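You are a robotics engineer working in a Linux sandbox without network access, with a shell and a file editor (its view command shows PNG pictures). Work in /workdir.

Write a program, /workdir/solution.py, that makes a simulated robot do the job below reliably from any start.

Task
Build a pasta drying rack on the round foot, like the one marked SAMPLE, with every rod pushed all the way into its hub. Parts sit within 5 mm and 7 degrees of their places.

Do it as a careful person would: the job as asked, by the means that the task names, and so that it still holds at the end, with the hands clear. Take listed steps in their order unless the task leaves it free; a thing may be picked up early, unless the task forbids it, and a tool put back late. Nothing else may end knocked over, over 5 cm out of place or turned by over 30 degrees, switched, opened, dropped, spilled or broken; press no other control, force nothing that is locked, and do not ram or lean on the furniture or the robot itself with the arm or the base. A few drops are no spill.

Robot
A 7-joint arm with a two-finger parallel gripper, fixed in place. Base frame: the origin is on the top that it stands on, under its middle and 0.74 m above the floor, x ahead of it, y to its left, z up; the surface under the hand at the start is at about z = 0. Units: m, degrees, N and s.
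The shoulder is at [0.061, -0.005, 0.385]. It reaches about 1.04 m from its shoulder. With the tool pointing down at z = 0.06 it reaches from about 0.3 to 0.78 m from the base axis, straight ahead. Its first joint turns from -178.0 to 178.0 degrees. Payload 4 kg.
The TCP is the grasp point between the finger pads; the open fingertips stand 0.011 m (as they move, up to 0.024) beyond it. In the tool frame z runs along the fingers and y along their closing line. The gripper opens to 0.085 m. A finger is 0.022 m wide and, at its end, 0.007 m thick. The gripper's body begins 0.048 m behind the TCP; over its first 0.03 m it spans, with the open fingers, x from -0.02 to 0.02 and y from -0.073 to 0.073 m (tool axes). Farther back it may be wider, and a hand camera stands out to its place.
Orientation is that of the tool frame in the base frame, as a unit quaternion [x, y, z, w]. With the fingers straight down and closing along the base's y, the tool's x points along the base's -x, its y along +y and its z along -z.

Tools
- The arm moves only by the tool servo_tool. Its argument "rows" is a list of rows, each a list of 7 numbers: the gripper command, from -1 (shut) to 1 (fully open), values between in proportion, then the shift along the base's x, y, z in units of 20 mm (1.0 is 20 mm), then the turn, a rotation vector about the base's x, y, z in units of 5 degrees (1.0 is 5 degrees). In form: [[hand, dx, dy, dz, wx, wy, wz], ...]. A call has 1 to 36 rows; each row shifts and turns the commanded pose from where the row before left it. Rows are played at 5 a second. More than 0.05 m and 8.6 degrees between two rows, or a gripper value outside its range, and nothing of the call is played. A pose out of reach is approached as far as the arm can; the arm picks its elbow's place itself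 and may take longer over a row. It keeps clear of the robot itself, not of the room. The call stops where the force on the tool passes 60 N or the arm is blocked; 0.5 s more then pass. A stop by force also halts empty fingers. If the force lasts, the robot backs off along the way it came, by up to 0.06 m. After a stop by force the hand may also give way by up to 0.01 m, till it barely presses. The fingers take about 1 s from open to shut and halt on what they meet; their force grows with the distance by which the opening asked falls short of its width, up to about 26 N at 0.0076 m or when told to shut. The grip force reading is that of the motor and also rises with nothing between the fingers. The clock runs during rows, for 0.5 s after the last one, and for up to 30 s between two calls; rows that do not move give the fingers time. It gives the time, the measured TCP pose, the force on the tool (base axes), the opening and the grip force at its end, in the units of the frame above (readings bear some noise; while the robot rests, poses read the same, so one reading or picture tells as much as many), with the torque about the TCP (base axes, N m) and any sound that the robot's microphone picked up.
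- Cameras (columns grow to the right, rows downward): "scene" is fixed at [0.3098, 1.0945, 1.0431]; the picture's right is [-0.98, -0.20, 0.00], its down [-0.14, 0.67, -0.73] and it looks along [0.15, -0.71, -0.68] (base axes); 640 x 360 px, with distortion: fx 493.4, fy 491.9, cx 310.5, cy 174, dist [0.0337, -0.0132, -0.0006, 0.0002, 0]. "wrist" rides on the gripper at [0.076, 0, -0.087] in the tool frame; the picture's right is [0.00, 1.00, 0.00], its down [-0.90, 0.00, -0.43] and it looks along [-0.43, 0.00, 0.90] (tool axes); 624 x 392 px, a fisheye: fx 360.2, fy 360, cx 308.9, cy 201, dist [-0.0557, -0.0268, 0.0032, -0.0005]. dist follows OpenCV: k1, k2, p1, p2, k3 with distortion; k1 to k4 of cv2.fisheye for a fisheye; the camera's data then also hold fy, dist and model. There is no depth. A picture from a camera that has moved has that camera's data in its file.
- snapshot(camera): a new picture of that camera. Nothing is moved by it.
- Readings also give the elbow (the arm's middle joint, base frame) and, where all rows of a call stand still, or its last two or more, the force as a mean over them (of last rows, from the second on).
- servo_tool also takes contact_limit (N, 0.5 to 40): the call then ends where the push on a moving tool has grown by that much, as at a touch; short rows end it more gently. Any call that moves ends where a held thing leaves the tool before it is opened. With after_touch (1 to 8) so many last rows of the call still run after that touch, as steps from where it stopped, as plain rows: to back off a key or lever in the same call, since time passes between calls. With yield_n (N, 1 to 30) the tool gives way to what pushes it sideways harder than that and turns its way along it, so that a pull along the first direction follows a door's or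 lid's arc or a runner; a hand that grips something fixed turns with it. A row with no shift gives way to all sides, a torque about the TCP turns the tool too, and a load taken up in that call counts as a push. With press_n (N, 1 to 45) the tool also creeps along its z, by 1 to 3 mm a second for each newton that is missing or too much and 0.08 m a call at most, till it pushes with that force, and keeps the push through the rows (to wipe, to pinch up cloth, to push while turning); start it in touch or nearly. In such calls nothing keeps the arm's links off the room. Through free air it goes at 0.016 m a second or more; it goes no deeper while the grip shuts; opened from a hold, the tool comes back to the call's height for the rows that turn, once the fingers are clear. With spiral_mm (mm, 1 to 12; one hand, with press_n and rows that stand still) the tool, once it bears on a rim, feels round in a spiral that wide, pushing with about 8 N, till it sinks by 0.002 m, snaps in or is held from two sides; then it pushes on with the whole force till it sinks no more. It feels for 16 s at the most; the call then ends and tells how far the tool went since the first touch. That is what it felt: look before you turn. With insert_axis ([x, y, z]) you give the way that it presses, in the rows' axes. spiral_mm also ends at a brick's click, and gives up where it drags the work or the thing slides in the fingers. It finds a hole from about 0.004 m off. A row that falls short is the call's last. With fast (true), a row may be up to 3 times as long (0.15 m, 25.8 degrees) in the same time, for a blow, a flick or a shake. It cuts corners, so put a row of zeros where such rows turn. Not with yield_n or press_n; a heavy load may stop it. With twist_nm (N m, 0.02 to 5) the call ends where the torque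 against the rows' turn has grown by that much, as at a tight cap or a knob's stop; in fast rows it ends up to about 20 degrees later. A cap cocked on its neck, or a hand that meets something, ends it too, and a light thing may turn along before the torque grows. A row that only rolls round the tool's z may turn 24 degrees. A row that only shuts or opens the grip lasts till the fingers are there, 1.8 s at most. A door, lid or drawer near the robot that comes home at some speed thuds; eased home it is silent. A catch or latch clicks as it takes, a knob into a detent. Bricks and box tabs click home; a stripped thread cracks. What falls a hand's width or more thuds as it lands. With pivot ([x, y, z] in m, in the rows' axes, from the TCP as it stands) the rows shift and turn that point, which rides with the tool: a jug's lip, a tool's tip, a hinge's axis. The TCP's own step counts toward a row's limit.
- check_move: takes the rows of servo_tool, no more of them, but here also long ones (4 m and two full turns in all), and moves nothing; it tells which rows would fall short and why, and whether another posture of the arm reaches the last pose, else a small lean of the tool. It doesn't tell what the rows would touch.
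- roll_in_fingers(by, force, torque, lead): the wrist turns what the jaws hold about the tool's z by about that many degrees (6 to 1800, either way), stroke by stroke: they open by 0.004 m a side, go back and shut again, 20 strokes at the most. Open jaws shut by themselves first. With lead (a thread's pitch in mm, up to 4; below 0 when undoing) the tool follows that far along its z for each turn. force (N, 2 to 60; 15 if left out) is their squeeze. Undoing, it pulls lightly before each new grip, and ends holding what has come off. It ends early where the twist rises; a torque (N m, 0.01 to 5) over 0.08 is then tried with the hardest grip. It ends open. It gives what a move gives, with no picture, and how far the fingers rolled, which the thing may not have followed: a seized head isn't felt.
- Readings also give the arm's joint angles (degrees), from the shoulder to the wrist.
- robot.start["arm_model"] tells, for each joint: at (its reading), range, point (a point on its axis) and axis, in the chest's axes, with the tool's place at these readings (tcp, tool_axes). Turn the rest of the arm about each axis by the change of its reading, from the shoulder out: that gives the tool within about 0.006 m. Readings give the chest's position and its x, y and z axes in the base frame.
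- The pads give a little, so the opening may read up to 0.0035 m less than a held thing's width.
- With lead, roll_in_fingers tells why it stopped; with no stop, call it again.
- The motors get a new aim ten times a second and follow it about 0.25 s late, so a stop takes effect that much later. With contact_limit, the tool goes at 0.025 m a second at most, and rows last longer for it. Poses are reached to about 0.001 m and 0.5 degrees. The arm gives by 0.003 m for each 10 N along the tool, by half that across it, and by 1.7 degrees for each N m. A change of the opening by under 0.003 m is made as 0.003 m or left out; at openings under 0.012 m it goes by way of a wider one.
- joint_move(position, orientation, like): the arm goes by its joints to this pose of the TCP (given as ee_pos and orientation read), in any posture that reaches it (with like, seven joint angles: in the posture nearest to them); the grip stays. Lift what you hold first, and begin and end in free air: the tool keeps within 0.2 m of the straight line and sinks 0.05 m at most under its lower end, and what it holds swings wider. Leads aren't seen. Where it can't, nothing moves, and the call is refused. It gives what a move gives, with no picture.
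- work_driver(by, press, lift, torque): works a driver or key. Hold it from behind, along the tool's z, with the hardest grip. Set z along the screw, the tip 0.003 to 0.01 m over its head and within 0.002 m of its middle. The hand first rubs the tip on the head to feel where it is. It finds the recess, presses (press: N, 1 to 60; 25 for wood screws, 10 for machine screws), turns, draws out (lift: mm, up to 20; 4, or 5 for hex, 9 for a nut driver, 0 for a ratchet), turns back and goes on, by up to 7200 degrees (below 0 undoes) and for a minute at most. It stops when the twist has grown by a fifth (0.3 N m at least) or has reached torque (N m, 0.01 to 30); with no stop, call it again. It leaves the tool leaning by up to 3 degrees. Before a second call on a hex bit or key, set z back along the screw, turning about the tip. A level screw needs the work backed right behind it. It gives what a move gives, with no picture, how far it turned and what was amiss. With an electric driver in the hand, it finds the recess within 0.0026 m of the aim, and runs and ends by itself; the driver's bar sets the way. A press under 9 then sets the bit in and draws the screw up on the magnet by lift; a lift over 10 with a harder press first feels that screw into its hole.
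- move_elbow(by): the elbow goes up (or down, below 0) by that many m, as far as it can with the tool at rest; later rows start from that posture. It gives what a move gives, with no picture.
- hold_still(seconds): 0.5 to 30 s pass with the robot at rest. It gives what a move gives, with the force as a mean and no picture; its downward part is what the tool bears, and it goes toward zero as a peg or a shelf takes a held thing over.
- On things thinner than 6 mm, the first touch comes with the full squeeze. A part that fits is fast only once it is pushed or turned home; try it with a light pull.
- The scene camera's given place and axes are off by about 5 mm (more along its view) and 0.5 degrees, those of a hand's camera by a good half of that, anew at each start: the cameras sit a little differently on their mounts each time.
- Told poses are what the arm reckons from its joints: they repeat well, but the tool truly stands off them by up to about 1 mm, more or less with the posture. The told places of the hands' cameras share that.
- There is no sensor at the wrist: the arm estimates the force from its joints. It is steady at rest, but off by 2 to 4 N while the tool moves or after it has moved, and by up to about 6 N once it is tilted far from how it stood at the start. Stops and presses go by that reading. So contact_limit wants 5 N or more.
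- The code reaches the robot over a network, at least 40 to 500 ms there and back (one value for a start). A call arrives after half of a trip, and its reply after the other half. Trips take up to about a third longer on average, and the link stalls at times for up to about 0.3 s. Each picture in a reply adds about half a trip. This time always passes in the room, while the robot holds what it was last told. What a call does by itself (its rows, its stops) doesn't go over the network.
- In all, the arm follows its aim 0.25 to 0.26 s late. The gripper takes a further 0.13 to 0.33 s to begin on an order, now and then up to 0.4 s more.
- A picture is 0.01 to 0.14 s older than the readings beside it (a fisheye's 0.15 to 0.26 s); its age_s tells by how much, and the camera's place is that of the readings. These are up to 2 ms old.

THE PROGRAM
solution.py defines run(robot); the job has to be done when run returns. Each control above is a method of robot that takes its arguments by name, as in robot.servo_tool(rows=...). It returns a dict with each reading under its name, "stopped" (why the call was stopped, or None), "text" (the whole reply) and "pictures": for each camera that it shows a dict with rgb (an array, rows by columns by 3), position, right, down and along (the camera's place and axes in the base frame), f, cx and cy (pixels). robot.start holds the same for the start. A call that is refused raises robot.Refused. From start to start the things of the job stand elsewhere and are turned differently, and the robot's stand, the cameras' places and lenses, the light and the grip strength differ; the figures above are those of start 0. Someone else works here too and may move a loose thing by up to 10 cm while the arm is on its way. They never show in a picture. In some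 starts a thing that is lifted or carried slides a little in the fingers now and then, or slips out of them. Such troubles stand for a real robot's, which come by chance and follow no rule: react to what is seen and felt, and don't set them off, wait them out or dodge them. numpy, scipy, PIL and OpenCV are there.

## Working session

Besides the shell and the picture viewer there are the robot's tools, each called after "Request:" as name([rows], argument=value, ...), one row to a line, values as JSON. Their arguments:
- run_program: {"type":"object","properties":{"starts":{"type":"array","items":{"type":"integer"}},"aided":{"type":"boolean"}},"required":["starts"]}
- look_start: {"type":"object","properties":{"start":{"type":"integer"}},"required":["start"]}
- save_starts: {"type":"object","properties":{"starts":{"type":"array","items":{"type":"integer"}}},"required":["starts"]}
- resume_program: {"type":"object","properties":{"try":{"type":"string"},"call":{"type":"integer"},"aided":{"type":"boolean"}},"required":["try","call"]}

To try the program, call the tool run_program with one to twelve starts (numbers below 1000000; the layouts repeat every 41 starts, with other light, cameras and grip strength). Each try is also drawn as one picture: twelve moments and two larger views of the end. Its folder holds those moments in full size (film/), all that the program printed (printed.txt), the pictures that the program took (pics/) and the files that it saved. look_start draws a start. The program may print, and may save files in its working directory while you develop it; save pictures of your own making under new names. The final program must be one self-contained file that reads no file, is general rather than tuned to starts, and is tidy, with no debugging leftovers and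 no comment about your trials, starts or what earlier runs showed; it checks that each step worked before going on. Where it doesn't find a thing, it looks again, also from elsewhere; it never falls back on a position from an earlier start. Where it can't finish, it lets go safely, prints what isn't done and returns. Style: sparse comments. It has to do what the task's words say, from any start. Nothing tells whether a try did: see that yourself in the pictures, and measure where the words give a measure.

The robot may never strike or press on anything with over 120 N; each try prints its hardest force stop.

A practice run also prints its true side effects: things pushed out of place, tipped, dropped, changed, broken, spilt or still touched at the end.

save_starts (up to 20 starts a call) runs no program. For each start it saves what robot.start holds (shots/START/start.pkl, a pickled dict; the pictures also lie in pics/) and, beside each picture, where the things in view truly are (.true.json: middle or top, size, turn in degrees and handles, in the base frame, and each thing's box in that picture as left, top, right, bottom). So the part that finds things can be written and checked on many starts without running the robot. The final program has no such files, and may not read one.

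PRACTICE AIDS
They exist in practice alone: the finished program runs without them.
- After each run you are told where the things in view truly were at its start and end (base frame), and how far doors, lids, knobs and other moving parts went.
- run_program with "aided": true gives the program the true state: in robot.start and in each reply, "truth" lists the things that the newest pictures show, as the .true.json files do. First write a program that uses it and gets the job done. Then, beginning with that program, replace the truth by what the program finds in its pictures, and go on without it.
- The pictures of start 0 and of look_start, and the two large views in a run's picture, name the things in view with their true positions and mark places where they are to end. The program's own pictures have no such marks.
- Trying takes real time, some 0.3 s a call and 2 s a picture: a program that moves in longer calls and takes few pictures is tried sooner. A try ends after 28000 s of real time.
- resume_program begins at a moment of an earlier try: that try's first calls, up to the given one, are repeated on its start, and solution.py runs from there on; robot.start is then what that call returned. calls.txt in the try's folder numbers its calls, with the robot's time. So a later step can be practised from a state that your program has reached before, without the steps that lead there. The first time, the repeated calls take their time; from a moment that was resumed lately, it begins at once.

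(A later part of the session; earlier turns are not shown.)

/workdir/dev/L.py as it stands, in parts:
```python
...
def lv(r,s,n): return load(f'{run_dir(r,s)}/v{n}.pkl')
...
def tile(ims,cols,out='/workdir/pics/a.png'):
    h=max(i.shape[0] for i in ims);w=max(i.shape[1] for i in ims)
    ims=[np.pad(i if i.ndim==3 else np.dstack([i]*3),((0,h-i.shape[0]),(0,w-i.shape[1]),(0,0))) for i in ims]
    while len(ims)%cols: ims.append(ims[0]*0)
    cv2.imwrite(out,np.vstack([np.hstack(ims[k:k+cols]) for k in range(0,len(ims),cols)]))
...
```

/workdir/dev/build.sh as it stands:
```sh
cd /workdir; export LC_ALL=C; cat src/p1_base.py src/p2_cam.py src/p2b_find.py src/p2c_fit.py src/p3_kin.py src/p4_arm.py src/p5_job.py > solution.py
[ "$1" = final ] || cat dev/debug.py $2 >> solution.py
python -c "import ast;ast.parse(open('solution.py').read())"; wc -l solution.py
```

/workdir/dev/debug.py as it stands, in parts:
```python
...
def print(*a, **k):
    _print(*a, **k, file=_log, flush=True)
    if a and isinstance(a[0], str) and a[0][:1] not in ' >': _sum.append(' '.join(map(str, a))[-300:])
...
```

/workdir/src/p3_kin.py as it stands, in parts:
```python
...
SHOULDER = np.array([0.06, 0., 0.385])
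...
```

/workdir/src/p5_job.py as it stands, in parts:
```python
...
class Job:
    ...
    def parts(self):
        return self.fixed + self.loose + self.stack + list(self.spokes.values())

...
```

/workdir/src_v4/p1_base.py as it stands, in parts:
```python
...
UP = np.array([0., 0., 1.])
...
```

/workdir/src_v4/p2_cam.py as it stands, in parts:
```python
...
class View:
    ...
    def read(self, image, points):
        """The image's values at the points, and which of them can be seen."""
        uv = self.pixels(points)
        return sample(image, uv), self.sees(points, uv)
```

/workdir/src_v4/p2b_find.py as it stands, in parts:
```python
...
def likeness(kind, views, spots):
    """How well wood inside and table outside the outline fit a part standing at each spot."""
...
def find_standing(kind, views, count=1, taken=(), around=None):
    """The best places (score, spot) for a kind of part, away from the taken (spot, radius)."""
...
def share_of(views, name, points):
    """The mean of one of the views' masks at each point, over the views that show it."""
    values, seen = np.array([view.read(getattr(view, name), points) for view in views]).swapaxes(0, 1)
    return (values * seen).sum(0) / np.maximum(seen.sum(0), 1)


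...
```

```bash
cd /workdir && grep -v fit_spoke runs/050_start4/log.txt | sed 's/play False.*miss/pf/' | cut -c1-110 | head -64; cat dev/ends.py
```

```text
> recover t=1084
> on_rack knob[487.7 167.3 320.8]y0.0 t=1086
      m [v2] q0.36 knob[486.1 167.8 312.5]y130.4 d[-0.4  0.9  0. ] tilt 0.0
      m [v1,v3,v4] q0.90 knob[487.2 167.6 324.8]y128.6 d[ 0.7  0.7 12.3] tilt 20.6
> check_rack t=1100
      m [v5,v6] q0.66 hub[487.6 167.7 266.5]y100.4 d[ 1.1  0.8 -0. ] tilt 0.0
      m [v5,v6] q0.61 foot[487.  166.9  -0. ]y40.3 d[-0.7 -0.8  0. ] tilt 0.0
      m [v7,v8] q0.64 hub[488.1 168.2 266.5]y100.4 d[ 0.5  0.5 -0. ] tilt 0.0
> add_part knob t=1119
> shift knob[487.2 167.6 324.8]y128.6 [0.175 0.495 0.   ] t=1119
      m [v9] q0.98 knob[487.3 167.5 324.8]y128.9 d[ 0.1 -0.1 -0. ] tilt 0.1
    play True None miss [-0.1  0.4  0.3] pose [-15.3   0.    0. ] F [-1.4, -1.7, 3.3] 
  pick knob[487.3 167.5 324.8]y128.9 f -> None w=0.0315 pose=[  0.48    0.169   0.359 -15.299   0.      0.   ]
      m [v10] q1.00 knob[487.9 167.4 399.8]y-105.3 d[0.4 0.1 0.6] tilt 1.2
      m [v10] q1.00 knob[487.3 167.6 399.2]y-105.3 d[-0.2  0.2  0. ] tilt 0.2
  feel v10 -> True knob[ 7.  -0.1 34.6]y90.0 ax[-0.355  0.    -0.935] lp=-20.8
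      m [v11] q1.00 knob[175.5 494.9  60.6]y-102.8 ax[ 0.011 -0.004  1.   ] d[ 0.5 -0.   0.6] tilt 0.7
      m [v11] q1.00 knob[175.1 495.   60. ]y-102.8 d[0.  0.1 0. ] tilt 0.0
  feel v11 -> True knob[ 7.  -0.2 34.6]y90.0 ax[-0.356  0.    -0.935] lp=-20.8
    play True None miss [0.2 0.5 1.3] pose [-13.1 -20.8   0. ] F [-0.7, -0.6, 7.1] 
  let_go -> knob[175.2 495.4   0.3]y-102.7 pose=[  0.205   0.488   0.099 -13.079 -20.839   0.   ] q=[57.2, 53.
      m [v12] q0.98 knob[175.  495.1   0. ]y0.0 d[0.  0.1 0. ] tilt 0.0
      m [v13] q1.00 knob[175.3 494.7   0. ]y0.0 d[ 0.3 -0.4  0. ] tilt 0.0
    play True None miss [ 0.1 -0.3  0.4] pose [76.9  0.   0. ] F [-1.7, -2.4, 1.2] 
  pick knob[175.3 494.7   0. ]y0.0 f -> None w=0.0315 pose=[ 0.175  0.495  0.032 76.877  0.     0.   ] q=[69.8
      m [v14] q0.87 knob[175.3 494.9  74.6]y76.8 ax[-0.004 -0.01   1.   ] d[-0.1  0.3  0.5] tilt 0.4
      m [v14] q0.83 knob[175.2 494.6  74.1]y76.8 d[-0.2  0.1  0. ] tilt 0.0
  feel v14 -> True knob[-0.2 -0.2 32.8]y0.1 lp=0.0
      m [v15] q0.91 knob[520.5 130.  357.7]y130.1 ax[-0.001 -0.007  1.   ] d[-0.1  0.1  0.4] tilt 0.1
      m [v15] q0.88 knob[520.6 129.8 357.2]y130.1 ax[-0.002 -0.006  1.   ] d[ 0.1 -0.1 -0. ] tilt 0.0
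  feel v15 -> True knob[-0.3 -0.2 32.8]y0.1 lp=-0.0
      m [v15] q0.92 hub[487.2 167.5 266.5]y100.4 d[-0.9 -0.7  0. ] tilt 0.0
    pf [ 0.6  0.5 14.6] pose [86.4 -0.   0. ] F [-0.8, -1.7, 2.0] [5.7, 24.7, -23.4, 86.3, 10.2, 70.9, 55.8]
    pf [-0.  -0.2 15.1] pose [90.4 -0.   0. ] F [1.0, -0.2, 3.6] [5.1, 25.0, -24.3, 86.0, 10.6, 71.5, 59.5]
    pf [-0.2  0.2 15.4] pose [94.4 -0.   0. ] F [-0.5, 0.1, 1.7] [4.6, 25.1, -25.2, 85.9, 11.0, 71.5, 63.3]
    pf [ 0.5  0.6 15.6] pose [98.4 -0.   0. ] F [-0.2, -2.6, 1.9] [4.0, 25.1, -26.1, 86.0, 11.4, 71.4, 66.9]
    pf [ 0.2 -0.5 15.8] pose [102.4  -0.    0. ] F [-0.7, -1.4, 2.3] [3.0, 25.1, -27.1, 86.3, 11.6, 71.1, 70.9
    pf [ 0.6  1.1 15.7] pose [106.4  -0.    0. ] F [1.0, -1.5, 2.3] [3.2, 25.4, -27.9, 86.0, 12.6, 71.5, 73.9]
    pf [ 0.1 -0.2 15.6] pose [110.4  -0.    0. ] F [-0.5, -2.0, 2.6] [2.3, 25.6, -28.8, 85.9, 12.6, 71.8, 77.5
    pf [ 0.4  0.2 15.8] pose [114.4  -0.    0. ] F [0.9, 1.1, 1.1] [1.8, 25.7, -29.8, 86.0, 13.4, 71.7, 81.5]
    pf [-0.2 -0.3 15.7] pose [118.4  -0.    0. ] F [1.9, -2.0, 3.1] [1.2, 26.1, -30.7, 85.6, 13.6, 72.3, 85.0]
    pf [ 0.2  0.5 15.7] pose [122.4  -0.    0. ] F [1.0, -0.2, 1.5] [0.7, 25.9, -31.6, 86.1, 14.3, 71.6, 88.4]
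    pf [-0.3  0.3 15.4] pose [126.4  -0.    0. ] F [0.2, -0.2, 2.8] [0.2, 26.4, -32.5, 85.7, 14.6, 72.3, 91.8]
    pf [ 0.5 -0.2 15.5] pose [130.4  -0.    0. ] F [1.0, -2.2, 2.8] [-0.8, 26.5, -33.5, 85.8, 14.8, 72.2, 95.8
    pf [ 0.1  0.4 15.5] pose [134.4  -0.    0. ] F [0.3, -1.9, 1.4] [-1.2, 26.8, -34.5, 85.7, 15.3, 72.3, 99.3
    pf [ 0.1 -0.1 15.6] pose [138.4  -0.    0. ] F [-1.2, 0.1, 3.1] [-1.9, 26.4, -35.5, 86.6, 16.0, 71.4, 102.
    pf [-0.   0.3 15. ] pose [142.4  -0.    0. ] F [-0.6, -1.7, 1.6] [-1.8, 27.3, -36.2, 85.6, 16.9, 72.8, 106
    pf [ 0.6 -0.5 15.1] pose [146.4  -0.    0. ] F [0.3, -1.3, 4.1] [-3.0, 27.4, -37.3, 85.8, 17.0, 72.4, 110.
    pf [-0.1  0.3 14.8] pose [150.4  -0.    0. ] F [0.3, -0.3, 3.3] [-3.4, 27.3, -38.3, 86.3, 17.5, 72.2, 113.
    pf [ 0.2  0.6 14. ] pose [154.4  -0.    0. ] F [-1.5, -1.5, 4.1] [-3.8, 27.8, -39.2, 85.9, 18.1, 72.6, 116
    pf [ 0.6 -0.1 13.5] pose [158.4  -0.    0. ] F [0.4, -2.0, 4.6] [-4.4, 28.3, -40.2, 85.7, 18.6, 73.0, 120.
    pf [-0.4  0.3 12.8] pose [162.4  -0.    0. ] F [0.3, -0.4, 1.7] [-5.0, 28.4, -41.2, 86.1, 19.3, 72.7, 124.
    pf [0.6 0.3 9.6] pose [166.4  -0.    0. ] F [-0.5, -1.7, 2.9] [-5.5, 28.6, -42.0, 86.7, 20.0, 71.9, 127.0]
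    play True None miss [ 1.4  1.2 11. ] pose [166.4  -0.    0. ] F [-1.4, -1.6, 23.5] 
      m [v16] q0.86 knob[489.7 168.5 312.8]y165.9 ax[ 0.002 -0.009  1.   ] d[ 1.  -0.3 -0.3] tilt 0.3
      m [v16] q0.86 knob[489.6 168.5 313.1]y165.9 ax[-0.004 -0.007  1.   ] d[ 0.8 -0.3  0. ] tilt 0.0
  feel v16 -> True knob[-1.2 -0.2 32.8]y0.1 lp=0.0
> straighten t=1281
  let_go -> knob[487.8 168.1 313.4]y166.1 ax[ 0.005 -0.005  1.   ] pose=[  0.487   0.168   0.417 166.396  -0.0
      m [v17] q0.83 knob[488.2 167.4 313.2]y130.4 d[ 1.  -0.2  0.7] tilt 0.0
> press_down knob[488.2 167.4 313.2]y130.4 t=1288
    pf [ 2.5  1.3 20.7] pose [166.4   0.    0. ] F [0.1, -1.8, 37.8] [-5.8, 27.7, -42.5, 83.7, 19.2, 75.0, 128
      m [v18] q0.83 knob[488.2 168.  313.1]y130.4 d[1.  0.4 0.6] tilt 0.0
> check_rack t=1301
import sys,glob,cv2,numpy as np
ims=[]
for d in sorted(sum([glob.glob(f'runs/{int(a):03d}_start*') for a in sys.argv[1:]],[])):
    f=max(glob.glob(d+'/pics/*wrist*.[pj][np]g'),key=lambda f:int(f.split('/')[-1].split('_')[0]))
    im=cv2.resize(cv2.imread(f),(468,294),interpolation=cv2.INTER_AREA); cv2.putText(im,d[5:],(5,20),0,.6,(255,255,0),2); ims.append(im)
while len(ims)%4: ims.append(ims[0]*0)
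cv2.imwrite('pics/a.png',np.vstack([np.hstack(ims[k:k+4]) for k in range(0,len(ims),4)]))
```

View /workdir/runs/050_start4/film.png

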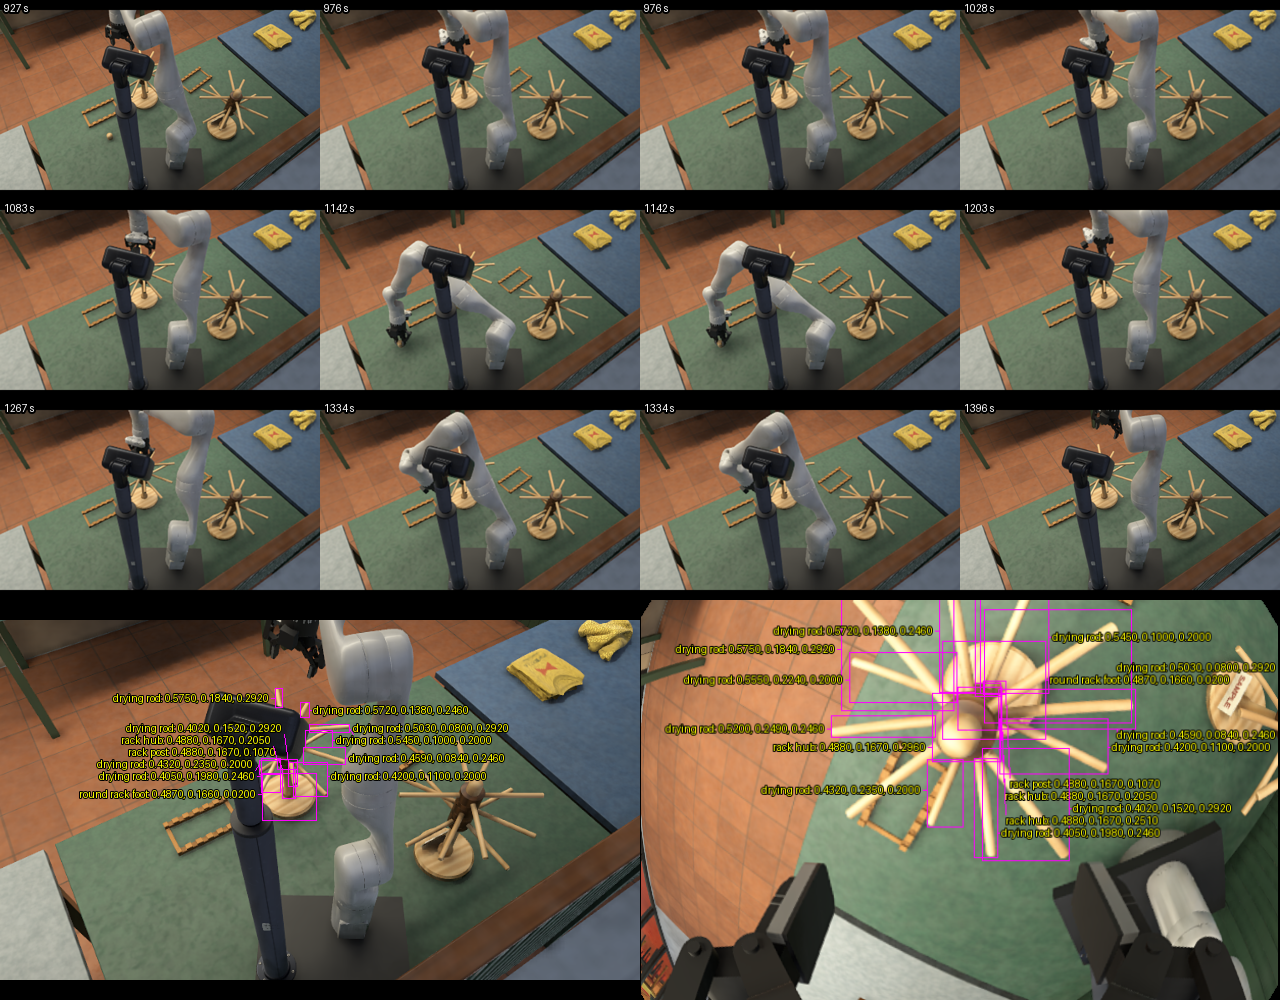

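```bash
cd /workdir && bash dev/build.sh
```

```text
1945 solution.py
```

Request:
run_program(starts=[41,42,43,44,46,47,50,51,54,55])

```text
start 41: the program ran to its end; ended at 1255 s after 687 calls; force stops 0; side effects: none; picture: runs/051_start41/film.png
truly, at the start (base frame, m): round rack foot middle [0.569, 0.084, 0.02], turned 127.0 degrees; rack post middle [0.799, 0.087, 0.083], turned -57.0 degrees; rack hub middle [0.163, 0.368, 0.031], turned -126.0 degrees; drying rod middle [0.807, -0.126, 0.018], turned 127.0 degrees; drying rod middle [0.789, -0.102, 0.018], turned 127.0 degrees; drying rod middle [0.769, -0.076, 0.018], turned 127.0 degrees; drying rod middle [0.75, -0.05, 0.018], turned 127.0 degrees; rack hub middle [0.218, 0.081, 0.031], turned 21.0 degrees; drying rod middle [0.731, -0.025, 0.018], turned 127.0 degrees; drying rod middle [0.712, 0.001, 0.018], turned 127.0 degrees; drying rod middle [0.383, 0.25, 0.018], turned 133.0 degrees; drying rod middle [0.362, 0.274, 0.018], turned 133.0 degrees; rack hub middle [0.402, 0.132, 0.031], turned 47.0 degrees; drying rod middle [0.34, 0.297, 0.018], turned 133.0 degrees; drying rod middle [0.318, 0.32, 0.018], turned 133.0 degrees; drying rod middle [0.296, 0.344, 0.018], turned 133.0 degrees
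truly, at the end (base frame, m): round rack foot middle [0.535, 0.12, 0.02], turned 133.0 degrees; rack post middle [0.535, 0.12, 0.107], turned -137.0 degrees; rack hub middle [0.536, 0.121, 0.296], turned -77.0 degrees; drying rod middle [0.622, 0.14, 0.292], turned -76.0 degrees; drying rod middle [0.517, 0.207, 0.292], turned 13.0 degrees; drying rod middle [0.452, 0.147, 0.246], turned 73.0 degrees; drying rod middle [0.563, 0.204, 0.246], turned -17.0 degrees; rack hub middle [0.536, 0.12, 0.251], turned 73.0 degrees; drying rod middle [0.596, 0.056, 0.2], turned -136.0 degrees; drying rod middle [0.471, 0.06, 0.2], turned 133.0 degrees; drying rod middle [0.6, 0.18, 0.2], turned -48.0 degrees; drying rod middle [0.475, 0.185, 0.2], turned 43.0 degrees; rack hub middle [0.535, 0.12, 0.205], turned 43.0 degrees; drying rod middle [0.51, 0.036, 0.246], turned 164.0 degrees; drying rod middle [0.62, 0.095, 0.246], turned -106.0 degrees; drying rod middle [0.555, 0.035, 0.292], turned -166.0 degrees
The rack is built. | END 1254.5 pics 150

start 42: the program ran to its end; ended at 1230 s after 616 calls; force stops 0; side effects: none; picture: runs/051_start42/film.png
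truly, at the start (base frame, m): round rack foot middle [0.387, -0.076, 0.02], turned 114.0 degrees; rack post middle [0.337, -0.271, 0.083], turned -19.0 degrees; rack hub middle [0.634, -0.057, 0.031], turned -29.0 degrees; drying rod middle [0.583, -0.396, 0.018], turned 104.0 degrees; drying rod middle [0.575, -0.367, 0.018], turned 104.0 degrees; drying rod middle [0.568, -0.336, 0.018], turned 104.0 degrees; drying rod middle [0.56, -0.304, 0.018], turned 104.0 degrees; rack hub middle [0.542, -0.057, 0.031], turned -160.0 degrees; drying rod middle [0.553, -0.273, 0.018], turned 104.0 degrees; drying rod middle [0.545, -0.242, 0.018], turned 104.0 degrees; drying rod middle [0.516, 0.167, 0.018], turned 121.0 degrees; drying rod middle [0.5, 0.194, 0.018], turned 121.0 degrees; rack hub middle [0.337, 0.079, 0.031], turned 38.0 degrees; drying rod middle [0.483, 0.222, 0.018], turned 121.0 degrees; drying rod middle [0.466, 0.249, 0.018], turned 121.0 degrees; drying rod middle [0.45, 0.276, 0.018], turned 121.0 degrees
truly, at the end (base frame, m): round rack foot middle [0.43, -0.15, 0.02], turned 115.0 degrees; rack post middle [0.43, -0.149, 0.107], turned -156.0 degrees; rack hub middle [0.431, -0.15, 0.251], turned 144.0 degrees; drying rod middle [0.358, -0.099, 0.246], turned -124.0 degrees; drying rod middle [0.503, -0.2, 0.246], turned -120.0 degrees; drying rod middle [0.35, -0.186, 0.2], turned 115.0 degrees; drying rod middle [0.511, -0.114, 0.2], turned -65.0 degrees; rack hub middle [0.431, -0.15, 0.205], turned 114.0 degrees; drying rod middle [0.395, -0.069, 0.2], turned 25.0 degrees; drying rod middle [0.467, -0.23, 0.2], turned -154.0 degrees; drying rod middle [0.483, -0.078, 0.246], turned -37.0 degrees; drying rod middle [0.379, -0.222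, 0.246], turned 144.0 degrees; rack hub middle [0.431, -0.15, 0.296], turned -6.0 degrees; drying rod middle [0.518, -0.16, 0.292], turned -98.0 degrees; drying rod middle [0.343, -0.141, 0.293], turned 84.0 degrees; drying rod middle [0.441, -0.062, 0.293], turned -7.0 degrees
the rod slid in the fingers. | The rack is built. | END 1229.0 pics 142

start 43: the program ran to its end; ended at 1238 s after 576 calls; force stops 0; side effects: none; picture: runs/051_start43/film.png
truly, at the start (base frame, m): round rack foot middle [0.535, -0.095, 0.02], turned 119.0 degrees; rack post middle [0.387, -0.299, 0.083], turned -174.0 degrees; rack hub middle [0.228, 0.108, 0.031], turned -103.0 degrees; drying rod middle [0.516, -0.522, 0.018], turned 72.0 degrees; drying rod middle [0.525, -0.493, 0.018], turned 72.0 degrees; drying rod middle [0.535, -0.463, 0.018], turned 72.0 degrees; drying rod middle [0.545, -0.432, 0.018], turned 72.0 degrees; rack hub middle [0.336, -0.081, 0.031], turned 155.0 degrees; drying rod middle [0.554, -0.402, 0.018], turned 72.0 degrees; drying rod middle [0.564, -0.371, 0.018], turned 72.0 degrees; drying rod middle [0.546, 0.166, 0.018], turned 106.0 degrees; drying rod middle [0.538, 0.197, 0.018], turned 106.0 degrees; rack hub middle [0.665, 0.041, 0.031], turned 78.0 degrees; drying rod middle [0.529, 0.227, 0.018], turned 106.0 degrees; drying rod middle [0.52, 0.258, 0.018], turned 106.0 degrees; drying rod middle [0.512, 0.289, 0.018], turned 106.0 degrees
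truly, at the end (base frame, m): round rack foot middle [0.535, -0.095, 0.02], turned 119.0 degrees; rack post middle [0.535, -0.094, 0.107], turned -152.0 degrees; rack hub middle [0.536, -0.094, 0.296], turned -3.0 degrees; drying rod middle [0.624, -0.097, 0.293], turned -93.0 degrees; drying rod middle [0.534, -0.182, 0.292], turned 180.0 degrees; drying rod middle [0.611, -0.14, 0.246], turned -119.0 degrees; drying rod middle [0.49, -0.169, 0.246], turned 149.0 degrees; rack hub middle [0.536, -0.094, 0.251], turned -122.0 degrees; drying rod middle [0.578, -0.171, 0.2], turned -150.0 degrees; drying rod middle [0.458, -0.136, 0.2], turned 119.0 degrees; drying rod middle [0.613, -0.052, 0.2], turned -63.0 degrees; drying rod middle [0.494, -0.016, 0.2], turned 28.0 degrees; rack hub middle [0.536, -0.094, 0.205], turned 28.0 degrees; drying rod middle [0.581, -0.018, 0.246], turned -30.0 degrees; drying rod middle [0.46, -0.05, 0.246], turned 61.0 degrees; drying rod middle [0.538, -0.006, 0.292], turned 0.0 degrees
the rod slid in the fingers. | The rack is built. | END 1236.7 pics 142

start 44: the program ran to its end; ended at 1054 s after 606 calls; force stops 0; side effects: none; picture: runs/051_start44/film.png
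truly, at the start (base frame, m): round rack foot middle [0.431, -0.029, 0.02], turned 96.0 degrees; rack post middle [0.585, -0.102, 0.083], turned -140.0 degrees; rack hub middle [0.623, 0.016, 0.031], turned 21.0 degrees; drying rod middle [0.592, -0.419, 0.018], turned 106.0 degrees; drying rod middle [0.584, -0.39, 0.018], turned 106.0 degrees; drying rod middle [0.575, -0.359, 0.018], turned 106.0 degrees; drying rod middle [0.566, -0.329, 0.018], turned 106.0 degrees; rack hub middle [0.407, 0.127, 0.031], turned 136.0 degrees; drying rod middle [0.557, -0.298, 0.018], turned 106.0 degrees; drying rod middle [0.548, -0.267, 0.018], turned 106.0 degrees; drying rod middle [0.571, 0.221, 0.018], turned 107.0 degrees; drying rod middle [0.561, 0.252, 0.018], turned 107.0 degrees; rack hub middle [0.329, 0.325, 0.031], turned -17.0 degrees; drying rod middle [0.552, 0.282, 0.018], turned 107.0 degrees; drying rod middle [0.542, 0.313, 0.018], turned 107.0 degrees; drying rod middle [0.532, 0.343, 0.018], turned 107.0 degrees
truly, at the end (base frame, m): round rack foot middle [0.431, -0.029, 0.02], turned 95.0 degrees; rack post middle [0.432, -0.029, 0.107], turned -175.0 degrees; rack hub middle [0.432, -0.029, 0.251], turned 35.0 degrees; drying rod middle [0.513, -0.065, 0.293], turned 66.0 degrees; drying rod middle [0.396, -0.109, 0.292], turned 157.0 degrees; drying rod middle [0.381, 0.043, 0.246], turned 36.0 degrees; drying rod middle [0.504, 0.022, 0.246], turned -54.0 degrees; rack hub middle [0.432, -0.029, 0.205], turned -175.0 degrees; drying rod middle [0.425, 0.059, 0.2], turned 5.0 degrees; drying rod middle [0.52, -0.021, 0.2], turned -84.0 degrees; drying rod middle [0.344, -0.034, 0.2], turned 92.0 degrees; drying rod middle [0.441, -0.117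, 0.2], turned -175.0 degrees; rack hub middle [0.433, -0.029, 0.296], turned -25.0 degrees; drying rod middle [0.36, -0.08, 0.246], turned 126.0 degrees; drying rod middle [0.483, -0.101, 0.246], turned -144.0 degrees; drying rod middle [0.47, 0.051, 0.292], turned -24.0 degrees
The rack is built. | END 1053.9 pics 131

start 46: the program ran to its end; ended at 1289 s after 611 calls; force stops 0; side effects: none; picture: runs/051_start46/film.png
truly, at the start (base frame, m): round rack foot middle [0.275, 0.102, 0.02], turned -169.0 degrees; rack post middle [0.672, 0.036, 0.083], turned -66.0 degrees; rack hub middle [0.563, 0.154, 0.031], turned -52.0 degrees; drying rod middle [0.604, -0.134, 0.018], turned 131.0 degrees; drying rod middle [0.584, -0.111, 0.018], turned 131.0 degrees; drying rod middle [0.564, -0.087, 0.018], turned 131.0 degrees; drying rod middle [0.543, -0.063, 0.018], turned 131.0 degrees; rack hub middle [0.158, 0.24, 0.031], turned 133.0 degrees; drying rod middle [0.522, -0.038, 0.018], turned 131.0 degrees; drying rod middle [0.501, -0.014, 0.018], turned 131.0 degrees; drying rod middle [0.216, 0.429, 0.018], turned 91.0 degrees; drying rod middle [0.215, 0.461, 0.018], turned 91.0 degrees; rack hub middle [0.264, 0.336, 0.031], turned 116.0 degrees; drying rod middle [0.215, 0.493, 0.018], turned 91.0 degrees; drying rod middle [0.214, 0.525, 0.018], turned 91.0 degrees; drying rod middle [0.213, 0.557, 0.018], turned 91.0 degrees
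truly, at the end (base frame, m): round rack foot middle [0.43, 0.166, 0.02], turned -174.0 degrees; rack post middle [0.429, 0.166, 0.107], turned -84.0 degrees; rack hub middle [0.43, 0.166, 0.205], turned 6.0 degrees; drying rod middle [0.358, 0.115, 0.246], turned 125.0 degrees; drying rod middle [0.501, 0.219, 0.246], turned -53.0 degrees; drying rod middle [0.439, 0.079, 0.2], turned -173.0 degrees; drying rod middle [0.42, 0.254, 0.2], turned 7.0 degrees; rack hub middle [0.43, 0.167, 0.296], turned 156.0 degrees; drying rod middle [0.342, 0.157, 0.2], turned 96.0 degrees; drying rod middle [0.517, 0.178, 0.2], turned -81.0 degrees; drying rod middle [0.379, 0.238, 0.246], turned 36.0 degrees; drying rod middle [0.483, 0.096, 0.246], turned -143.0 degrees; rack hub middle [0.43, 0.167, 0.251], turned 126.0 degrees; drying rod middle [0.465, 0.248, 0.292], turned -23.0 degrees; drying rod middle [0.395, 0.086, 0.292], turned -23.0 degrees; drying rod middle [0.349, 0.202, 0.292], turned -114.0 degrees
the fingers missed the hub. | the rod slid in the fingers. | The rack is built. | END 1287.7 pics 154

start 47: the program ran to its end; ended at 1197 s after 629 calls; force stops 0; side effects: none; picture: runs/051_start47/film.png
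truly, at the start (base frame, m): round rack foot middle [0.445, 0.338, 0.02], turned -130.0 degrees; rack post middle [0.366, 0.181, 0.083], turned -84.0 degrees; rack hub middle [0.172, 0.261, 0.031], turned 76.0 degrees; drying rod middle [0.679, 0.167, 0.018], turned 125.0 degrees; drying rod middle [0.662, 0.192, 0.018], turned 125.0 degrees; drying rod middle [0.644, 0.218, 0.018], turned 125.0 degrees; drying rod middle [0.626, 0.245, 0.018], turned 125.0 degrees; rack hub middle [0.247, 0.197, 0.031], turned 37.0 degrees; drying rod middle [0.607, 0.271, 0.018], turned 125.0 degrees; drying rod middle [0.589, 0.297, 0.018], turned 125.0 degrees; drying rod middle [0.315, 0.52, 0.018], turned 161.0 degrees; drying rod middle [0.285, 0.53, 0.018], turned 161.0 degrees; rack hub middle [0.1, 0.414, 0.031], turned 145.0 degrees; drying rod middle [0.255, 0.54, 0.018], turned 161.0 degrees; drying rod middle [0.224, 0.551, 0.018], turned 161.0 degrees; drying rod middle [0.194, 0.561, 0.018], turned 161.0 degrees
truly, at the end (base frame, m): round rack foot middle [0.445, 0.338, 0.02], turned -130.0 degrees; rack post middle [0.445, 0.339, 0.107], turned -41.0 degrees; rack hub middle [0.445, 0.339, 0.251], turned 79.0 degrees; drying rod middle [0.415, 0.423, 0.292], turned 20.0 degrees; drying rod middle [0.359, 0.357, 0.246], turned 79.0 degrees; drying rod middle [0.461, 0.426, 0.246], turned -10.0 degrees; drying rod middle [0.379, 0.397, 0.2], turned 49.0 degrees; rack hub middle [0.445, 0.339, 0.205], turned 49.0 degrees; drying rod middle [0.387, 0.273, 0.2], turned 139.0 degrees; drying rod middle [0.502, 0.407, 0.2], turned -40.0 degrees; drying rod middle [0.512, 0.282, 0.2], turned -130.0 degrees; drying rod middle [0.429, 0.253, 0.246], turned 170.0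 degrees; rack hub middle [0.445, 0.34, 0.296], turned 109.0 degrees; drying rod middle [0.532, 0.323, 0.246], turned -101.0 degrees; drying rod middle [0.475, 0.257, 0.292], turned -160.0 degrees; drying rod middle [0.362, 0.311, 0.292], turned 109.0 degrees
The rack is built. | END 1196.6 pics 132

start 50: the program ran to its end; ended at 97 s after 48 calls; force stops 8, the hardest at 96 N; side effects: none; picture: runs/051_start50/film.png
truly, at the start (base frame, m): round rack foot middle [0.325, 0.315, 0.02], turned -26.0 degrees; rack post middle [0.179, 0.361, 0.083], turned -94.0 degrees; rack hub middle [0.285, 0.515, 0.031], turned 50.0 degrees; drying rod middle [0.635, 0.145, 0.018], turned 116.0 degrees; drying rod middle [0.622, 0.172, 0.018], turned 116.0 degrees; drying rod middle [0.609, 0.201, 0.018], turned 116.0 degrees; drying rod middle [0.595, 0.23, 0.018], turned 116.0 degrees; rack hub middle [-0.078, 0.418, 0.031], turned 81.0 degrees; drying rod middle [0.581, 0.259, 0.018], turned 116.0 degrees; drying rod middle [0.567, 0.288, 0.018], turned 116.0 degrees; drying rod middle [0.142, 0.546, 0.018], turned 119.0 degrees; drying rod middle [0.126, 0.574, 0.018], turned 119.0 degrees; rack hub middle [0.194, 0.215, 0.031], turned 151.0 degrees; drying rod middle [0.111, 0.602, 0.018], turned 119.0 degrees; drying rod middle [0.095, 0.63, 0.018], turned 119.0 degrees; drying rod middle [0.079, 0.658, 0.018], turned 119.0 degrees
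truly, at the end (base frame, m): round rack foot middle [0.325, 0.315, 0.02], turned -26.0 degrees; rack post middle [0.179, 0.361, 0.083], turned -94.0 degrees; rack hub middle [0.285, 0.515, 0.031], turned 50.0 degrees; drying rod middle [0.635, 0.145, 0.018], turned 116.0 degrees; drying rod middle [0.622, 0.172, 0.018], turned 116.0 degrees; drying rod middle [0.609, 0.201, 0.018], turned 116.0 degrees; drying rod middle [0.595, 0.23, 0.018], turned 116.0 degrees; rack hub middle [-0.078, 0.418, 0.031], turned 81.0 degrees; drying rod middle [0.581, 0.259, 0.018], turned 116.0 degrees; drying rod middle [0.567, 0.288, 0.018], turned 116.0 degrees; drying rod middle [0.142, 0.546, 0.018], turned 119.0 degrees; drying rod middle [0.126, 0.574, 0.018], turned 119.0 degrees; rack hub middle [0.194, 0.215, 0.031], turned 151.0 degrees; drying rod middle [0.111, 0.602, 0.018], turned 119.0 degrees; drying rod middle [0.095, 0.63, 0.018], turned 119.0 degrees; drying rod middle [0.079, 0.658, 0.018], turned 119.0 degrees
the arm did not get where it should. | the arm did not get where it should. | the arm did not get where it should. | the arm did not get where it should. | the arm did not get where it should. | the arm did not get where it should. | the arm did not get where it should. | the arm did not get where it should. | Giving up: too many setbacks. | Not in place: foot, post, hub, a rod of hub 1, a rod of hub 1, a rod of hub 1, a rod of hub 1, hub, a rod of hub 2, a rod of hub 2, a rod of hub 2, a rod of hub 2, hub, a rod of hub 3, a rod of hub 3, a rod of hub 3, a rod of hub 3, knob. | END 96.5 pics 16

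start 51: the program ran to its end; ended at 1202 s after 643 calls; force stops 0; side effects: none; picture: runs/051_start51/film.png
truly, at the start (base frame, m): round rack foot middle [0.412, 0.032, 0.02], turned 4.0 degrees; rack post middle [0.379, -0.125, 0.083], turned 90.0 degrees; rack hub middle [0.569, 0.001, 0.031], turned -137.0 degrees; drying rod middle [0.504, -0.39, 0.018], turned 69.0 degrees; drying rod middle [0.515, -0.361, 0.018], turned 69.0 degrees; drying rod middle [0.526, -0.332, 0.018], turned 69.0 degrees; drying rod middle [0.537, -0.302, 0.018], turned 69.0 degrees; rack hub middle [0.353, 0.19, 0.031], turned -107.0 degrees; drying rod middle [0.549, -0.272, 0.018], turned 69.0 degrees; drying rod middle [0.56, -0.242, 0.018], turned 69.0 degrees; drying rod middle [0.545, 0.172, 0.018], turned 94.0 degrees; drying rod middle [0.542, 0.204, 0.018], turned 94.0 degrees; rack hub middle [0.276, 0.35, 0.031], turned 57.0 degrees; drying rod middle [0.54, 0.236, 0.018], turned 94.0 degrees; drying rod middle [0.538, 0.268, 0.018], turned 94.0 degrees; drying rod middle [0.536, 0.3, 0.018], turned 94.0 degrees
truly, at the end (base frame, m): round rack foot middle [0.445, 0.06, 0.02], turned 9.0 degrees; rack post middle [0.445, 0.06, 0.107], turned 99.0 degrees; rack hub middle [0.445, 0.06, 0.205], turned -172.0 degrees; drying rod middle [0.528, 0.028, 0.293], turned -111.0 degrees; drying rod middle [0.364, 0.092, 0.292], turned 69.0 degrees; drying rod middle [0.414, -0.022, 0.293], turned 159.0 degrees; drying rod middle [0.478, 0.142, 0.292], turned -20.0 degrees; rack hub middle [0.446, 0.06, 0.251], turned -52.0 degrees; drying rod middle [0.501, -0.009, 0.246], turned -141.0 degrees; drying rod middle [0.392, 0.13, 0.246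], turned 38.0 degrees; drying rod middle [0.532, 0.073, 0.2], turned -81.0 degrees; drying rod middle [0.358, 0.046, 0.2], turned 98.0 degrees; rack hub middle [0.446, 0.06, 0.296], turned 68.0 degrees; drying rod middle [0.432, 0.147, 0.2], turned 9.0 degrees; drying rod middle [0.46, -0.027, 0.201], turned -170.0 degrees; drying rod middle [0.516, 0.113, 0.246], turned -53.0 degrees
The rack is built. | END 1201.5 pics 148

start 54: the program ran to its end; ended at 1087 s after 590 calls; force stops 0; side effects: none; picture: runs/051_start54/film.png
truly, at the start (base frame, m): round rack foot middle [0.54, -0.155, 0.02], turned 142.0 degrees; rack post middle [0.445, -0.243, 0.083], turned -136.0 degrees; rack hub middle [0.357, -0.12, 0.031], turned -178.0 degrees; drying rod middle [0.806, -0.366, 0.018], turned 146.0 degrees; drying rod middle [0.781, -0.35, 0.018], turned 146.0 degrees; drying rod middle [0.754, -0.332, 0.018], turned 146.0 degrees; drying rod middle [0.727, -0.314, 0.018], turned 146.0 degrees; rack hub middle [0.628, -0.028, 0.031], turned -83.0 degrees; drying rod middle [0.701, -0.297, 0.018], turned 146.0 degrees; drying rod middle [0.674, -0.279, 0.018], turned 146.0 degrees; drying rod middle [0.453, -0.001, 0.018], turned 119.0 degrees; drying rod middle [0.437, 0.027, 0.018], turned 119.0 degrees; rack hub middle [0.249, -0.188, 0.031], turned 35.0 degrees; drying rod middle [0.421, 0.054, 0.018], turned 119.0 degrees; drying rod middle [0.406, 0.082, 0.018], turned 119.0 degrees; drying rod middle [0.39, 0.11, 0.018], turned 119.0 degrees
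truly, at the end (base frame, m): round rack foot middle [0.54, -0.155, 0.02], turned 144.0 degrees; rack post middle [0.541, -0.155, 0.107], turned -127.0 degrees; rack hub middle [0.541, -0.156, 0.251], turned -7.0 degrees; drying rod middle [0.623, -0.122, 0.292], turned 112.0 degrees; drying rod middle [0.576, -0.237, 0.292], turned 21.0 degrees; drying rod middle [0.629, -0.164, 0.246], turned 82.0 degrees; drying rod middle [0.534, -0.244, 0.246], turned -5.0 degrees; rack hub middle [0.541, -0.155, 0.205], turned -37.0 degrees; drying rod middle [0.612, -0.208, 0.2], turned 52.0 degrees; drying rod middle [0.489, -0.227, 0.2], turned 145.0 degrees; drying rod middle [0.593, -0.084, 0.2], turned 145.0 degrees; drying rod middle [0.469, -0.104, 0.2], turned -125.0 degrees; rack hub middle [0.542, -0.156, 0.296], turned -67.0 degrees; drying rod middle [0.55, -0.068, 0.246], turned -6.0 degrees; drying rod middle [0.454, -0.145, 0.246], turned -97.0 degrees; drying rod middle [0.507, -0.074, 0.292], turned -157.0 degrees
The rack is built. | END 1086.6 pics 127

start 55: the program ran to its end; ended at 1307 s after 690 calls; force stops 0; side effects: none; picture: runs/051_start55/film.png
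truly, at the start (base frame, m): round rack foot middle [0.337, -0.105, 0.02], turned 110.0 degrees; rack post middle [0.619, -0.119, 0.083], turned 25.0 degrees; rack hub middle [0.65, -0.032, 0.031], turned 114.0 degrees; drying rod middle [0.494, -0.406, 0.018], turned 71.0 degrees; drying rod middle [0.503, -0.378, 0.018], turned 71.0 degrees; drying rod middle [0.514, -0.347, 0.018], turned 71.0 degrees; drying rod middle [0.524, -0.317, 0.018], turned 71.0 degrees; rack hub middle [0.526, -0.106, 0.031], turned 175.0 degrees; drying rod middle [0.534, -0.287, 0.018], turned 71.0 degrees; drying rod middle [0.545, -0.256, 0.018], turned 71.0 degrees; drying rod middle [0.557, 0.09, 0.018], turned 74.0 degrees; drying rod middle [0.565, 0.121, 0.018], turned 74.0 degrees; rack hub middle [0.406, 0.294, 0.031], turned -142.0 degrees; drying rod middle [0.574, 0.152, 0.018], turned 74.0 degrees; drying rod middle [0.583, 0.182, 0.018], turned 74.0 degrees; drying rod middle [0.591, 0.213, 0.018], turned 74.0 degrees
truly, at the end (base frame, m): round rack foot middle [0.401, -0.151, 0.02], turned 111.0 degrees; rack post middle [0.401, -0.151, 0.107], turned 21.0 degrees; rack hub middle [0.402, -0.151, 0.251], turned 141.0 degrees; drying rod middle [0.347, -0.22, 0.246], turned 141.0 degrees; drying rod middle [0.457, -0.082, 0.246], turned -38.0 degrees; drying rod middle [0.435, -0.232, 0.2], turned -155.0 degrees; drying rod middle [0.369, -0.069, 0.2], turned 22.0 degrees; rack hub middle [0.401, -0.151, 0.205], turned 111.0 degrees; drying rod middle [0.319, -0.184, 0.2], turned 113.0 degrees; drying rod middle [0.483, -0.118, 0.2], turned -67.0 degrees; drying rod middle [0.332, -0.096, 0.246], turned 52.0 degrees; drying rod middle [0.471, -0.206, 0.246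], turned -128.0 degrees; rack hub middle [0.402, -0.151, 0.296], turned 80.0 degrees; drying rod middle [0.414, -0.063, 0.292], turned -8.0 degrees; drying rod middle [0.39, -0.238, 0.292], turned 172.0 degrees; drying rod middle [0.315, -0.138, 0.292], turned 82.0 degrees
the post is not seen properly in the fingers. | the rod slid in the fingers. | The rack is built. | END 1306.2 pics 148
```

```bash
cd /workdir; head -40 runs/051_start50/log.txt | cut -c1-230; tail -22 runs/051_start50/calls.txt | cut -c1-200
```

```text
> survey t=0
    elbow 0.02 None [24.3, 19.3, 42.3] None
> take_stock t=48
    play False stopped in row 7: the force on the tool passed its miss [ 18.8  93.3 118.9] pose [-16.   0.   0.] F [0.5, 0.2, 2.5] [-22.2, 27.0, -27.7, 104.2, 19.5, 48.2, -18.4]
Setback: the arm did not get where it should.
> recover t=65
> take_stock t=69
    play False stopped in row 2: the force on the tool passed its miss [ 22.7  76.2 134.1] pose [-16.   0. -10.] F [1.8, -1.5, -1.9] [-21.8, 25.7, -27.2, 103.0, 18.1, 48.5, -18.4]
Setback: the arm did not get where it should.
> recover t=70
> take_stock t=72
    play False stopped in row 4: the force on the tool passed its miss [ 36.7  82.  130.9] pose [-16.   0.   0.] F [-1.4, -2.7, 1.6] [-24.2, 26.2, -26.7, 102.7, 16.4, 46.6, -16.8]
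Setback: the arm did not get where it should.
> recover t=74
> take_stock t=76
    play False stopped in row 3: the force on the tool passed its miss [ 40.8  71.4 132.7] pose [-16.   0.   0.] F [-2.6, -2.0, 3.6] [-24.9, 26.1, -25.7, 102.2, 15.4, 46.3, -15.8]
Setback: the arm did not get where it should.
> recover t=78
> take_stock t=80
    play False stopped in row 3: the force on the tool passed its miss [ 49.5  76.6 134.3] pose [-16.   0.  10.] F [-2.2, -1.7, 2.2] [-29.2, 26.8, -26.6, 101.6, 12.3, 45.7, -11.8]
Setback: the arm did not get where it should.
> recover t=82
> take_stock t=84
    play False stopped in row 4: the force on the tool passed its miss [ 43.2  44.2 126.8] pose [29.  0.  0.] F [-1.0, -2.4, -7.2] [-32.3, 28.8, -29.1, 100.2, 13.7, 47.3, 0.0]
Setback: the arm did not get where it should.
> recover t=86
> take_stock t=88
    play False stopped in row 4: the force on the tool passed its miss [37.  39.8 87. ] pose [-16.   0.  10.] F [0.9, -0.1, -3.0] [-34.2, 32.6, -26.0, 102.4, 12.3, 43.1, -2.0]
Setback: the arm did not get where it should.
> recover t=90
> take_stock t=92
    play False stopped in row 5: the force on the tool passed its miss [ 8.7 16.  47.3] pose [-16. -10.   0.] F [-0.7, 2.6, 1.3] [-25.7, 41.6, -18.3, 91.7, 13.4, 56.0, -11.2]
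Setback: the arm did not get where it should.
Giving up: too many setbacks.
Not in place: foot, post, hub, a rod of hub 1, a rod of hub 1, a rod of hub 1, a rod of hub 1, hub, a rod of hub 2, a rod of hub 2, a rod of hub 2, a rod of hub 2, hub, a rod of hub 3, a rod of hub 3, a rod of hub 3, a rod of hub 
END 96.5 pics 16
27 68.9 s servo_tool
28 70.1 s servo_tool
29 70.9 s snapshot
30 72.5 s servo_tool
31 74.0 s servo_tool
32 74.7 s snapshot
33 76.5 s servo_tool
34 77.9 s servo_tool
35 78.7 s snapshot
36 80.2 s servo_tool
37 81.6 s servo_tool
38 82.4 s snapshot
39 84.1 s servo_tool
40 85.6 s servo_tool
41 86.4 s snapshot
42 88.0 s servo_tool
43 89.5 s servo_tool
44 90.3 s snapshot
45 92.1 s servo_tool
46 93.8 s servo_tool
47 94.6 s snapshot
48 96.5 s servo_tool
```

View /workdir/runs/051_start50/film.png

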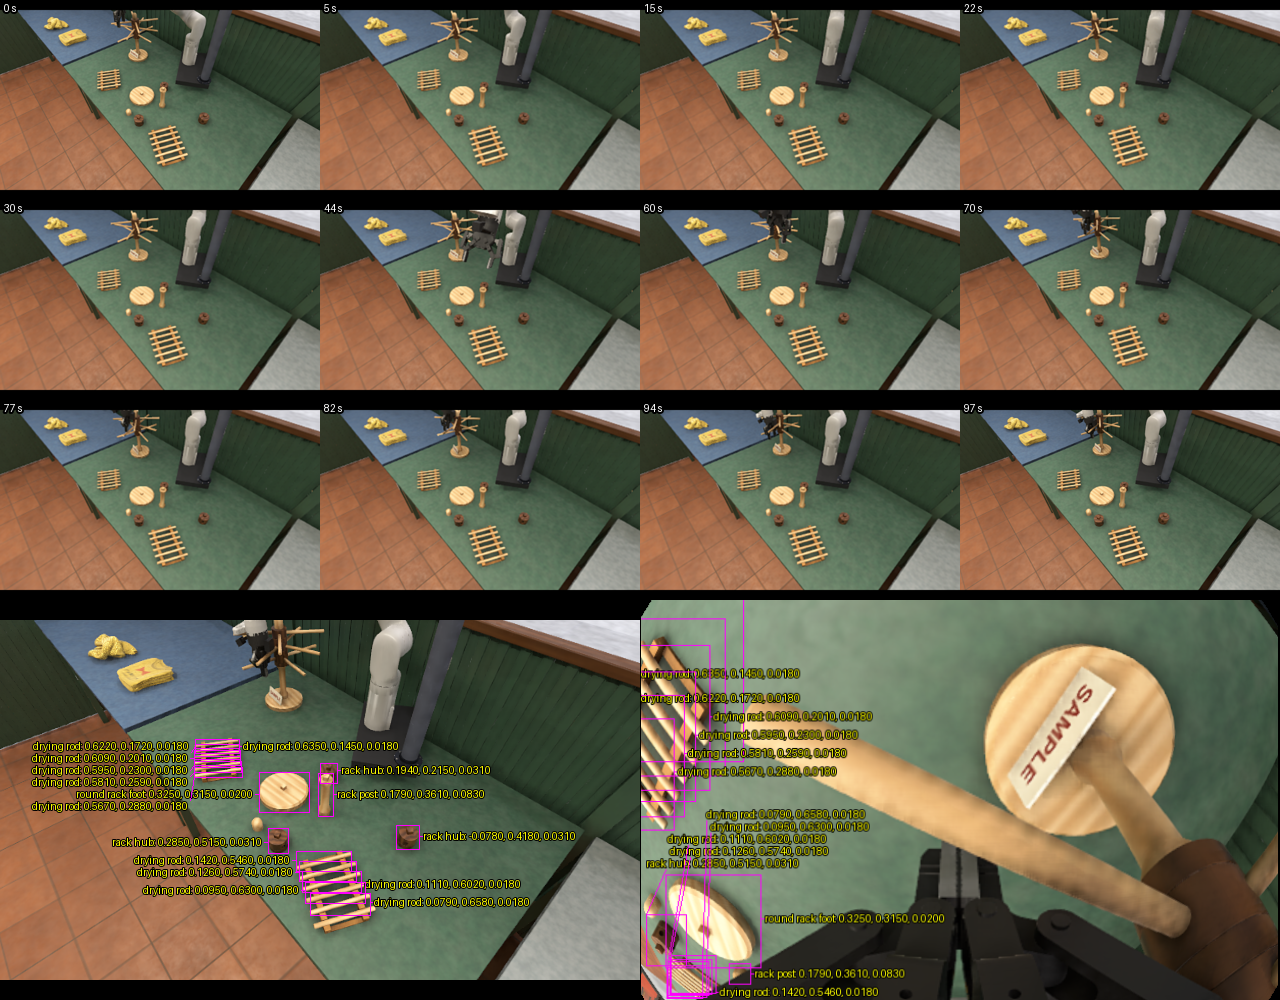

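```bash
cd /workdir && cat > dev/t7.py <<'E'
exec(open('dev/L.py').read())
V=[lv(51,50,n) for n in range(9)]
for q in V[8].parts['fixed']+V[8].parts['loose'][12:]: print(q.kind,q.p)
V=V[:8]
column = np.linspace(0.18, 0.31, 12)[:, None] * UP
for score, spot in find_standing('sample', V, 4, around=(SHOULDER, 0.8)):
    print(round(score,2),spot,share_of(V,'walnut',spot+column).mean().round(2),share_of(V,'wood',spot+column).mean().round(2),[int(v.read(v.wood,spot+column)[1].sum()) for v in V],likeness('foot',V,spot[None]))
print(find_standing('foot',V,3))
tile([cv2.resize(v.rgb[:,:,::-1].astype(np.uint8),(468,294)) for v in V],4)
E
python dev/t7.py
```

```text
sample [0.3325 0.315  0.    ]
cradle [0.103 0.62  0.018]
cradle [0.607 0.218 0.018]
foot [ 0.4833 -0.1215  0.    ]
hub [0.2875 0.5175 0.    ]
hub [-0.0779  0.4231  0.    ]
hub [0.197  0.2195 0.    ]
post [0.1758 0.368  0.    ]
knob [0.3705 0.4645 0.    ]
0.52 [0.3325 0.315  0.    ] 0.17 0.17 [0, 2, 0, 0, 0, 0, 0, 0] [0.8026]
0.39 [ 0.4829 -0.1215  0.    ] 0.62 1.0 [10, 0, 4, 12, 10, 0, 0, 0] [0.5718]
0.12 [0.3119 0.7308 0.    ] 0.0 1.0 [0, 1, 0, 0, 0, 0, 12, 0] [0.1683]
0.11 [0.6993 0.451  0.    ] 0.0 1.0 [4, 0, 0, 0, 4, 12, 1, 0] [0.1618]
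[(np.float64(0.8724620993041894), array([0.3316, 0.3174, 0.    ])), (np.float64(0.5707215248710806), array([ 0.4833, -0.1215,  0.    ])), (np.float64(0.2608745326630136), array([-0.0841, -0.0298,  0.    ]))]
```

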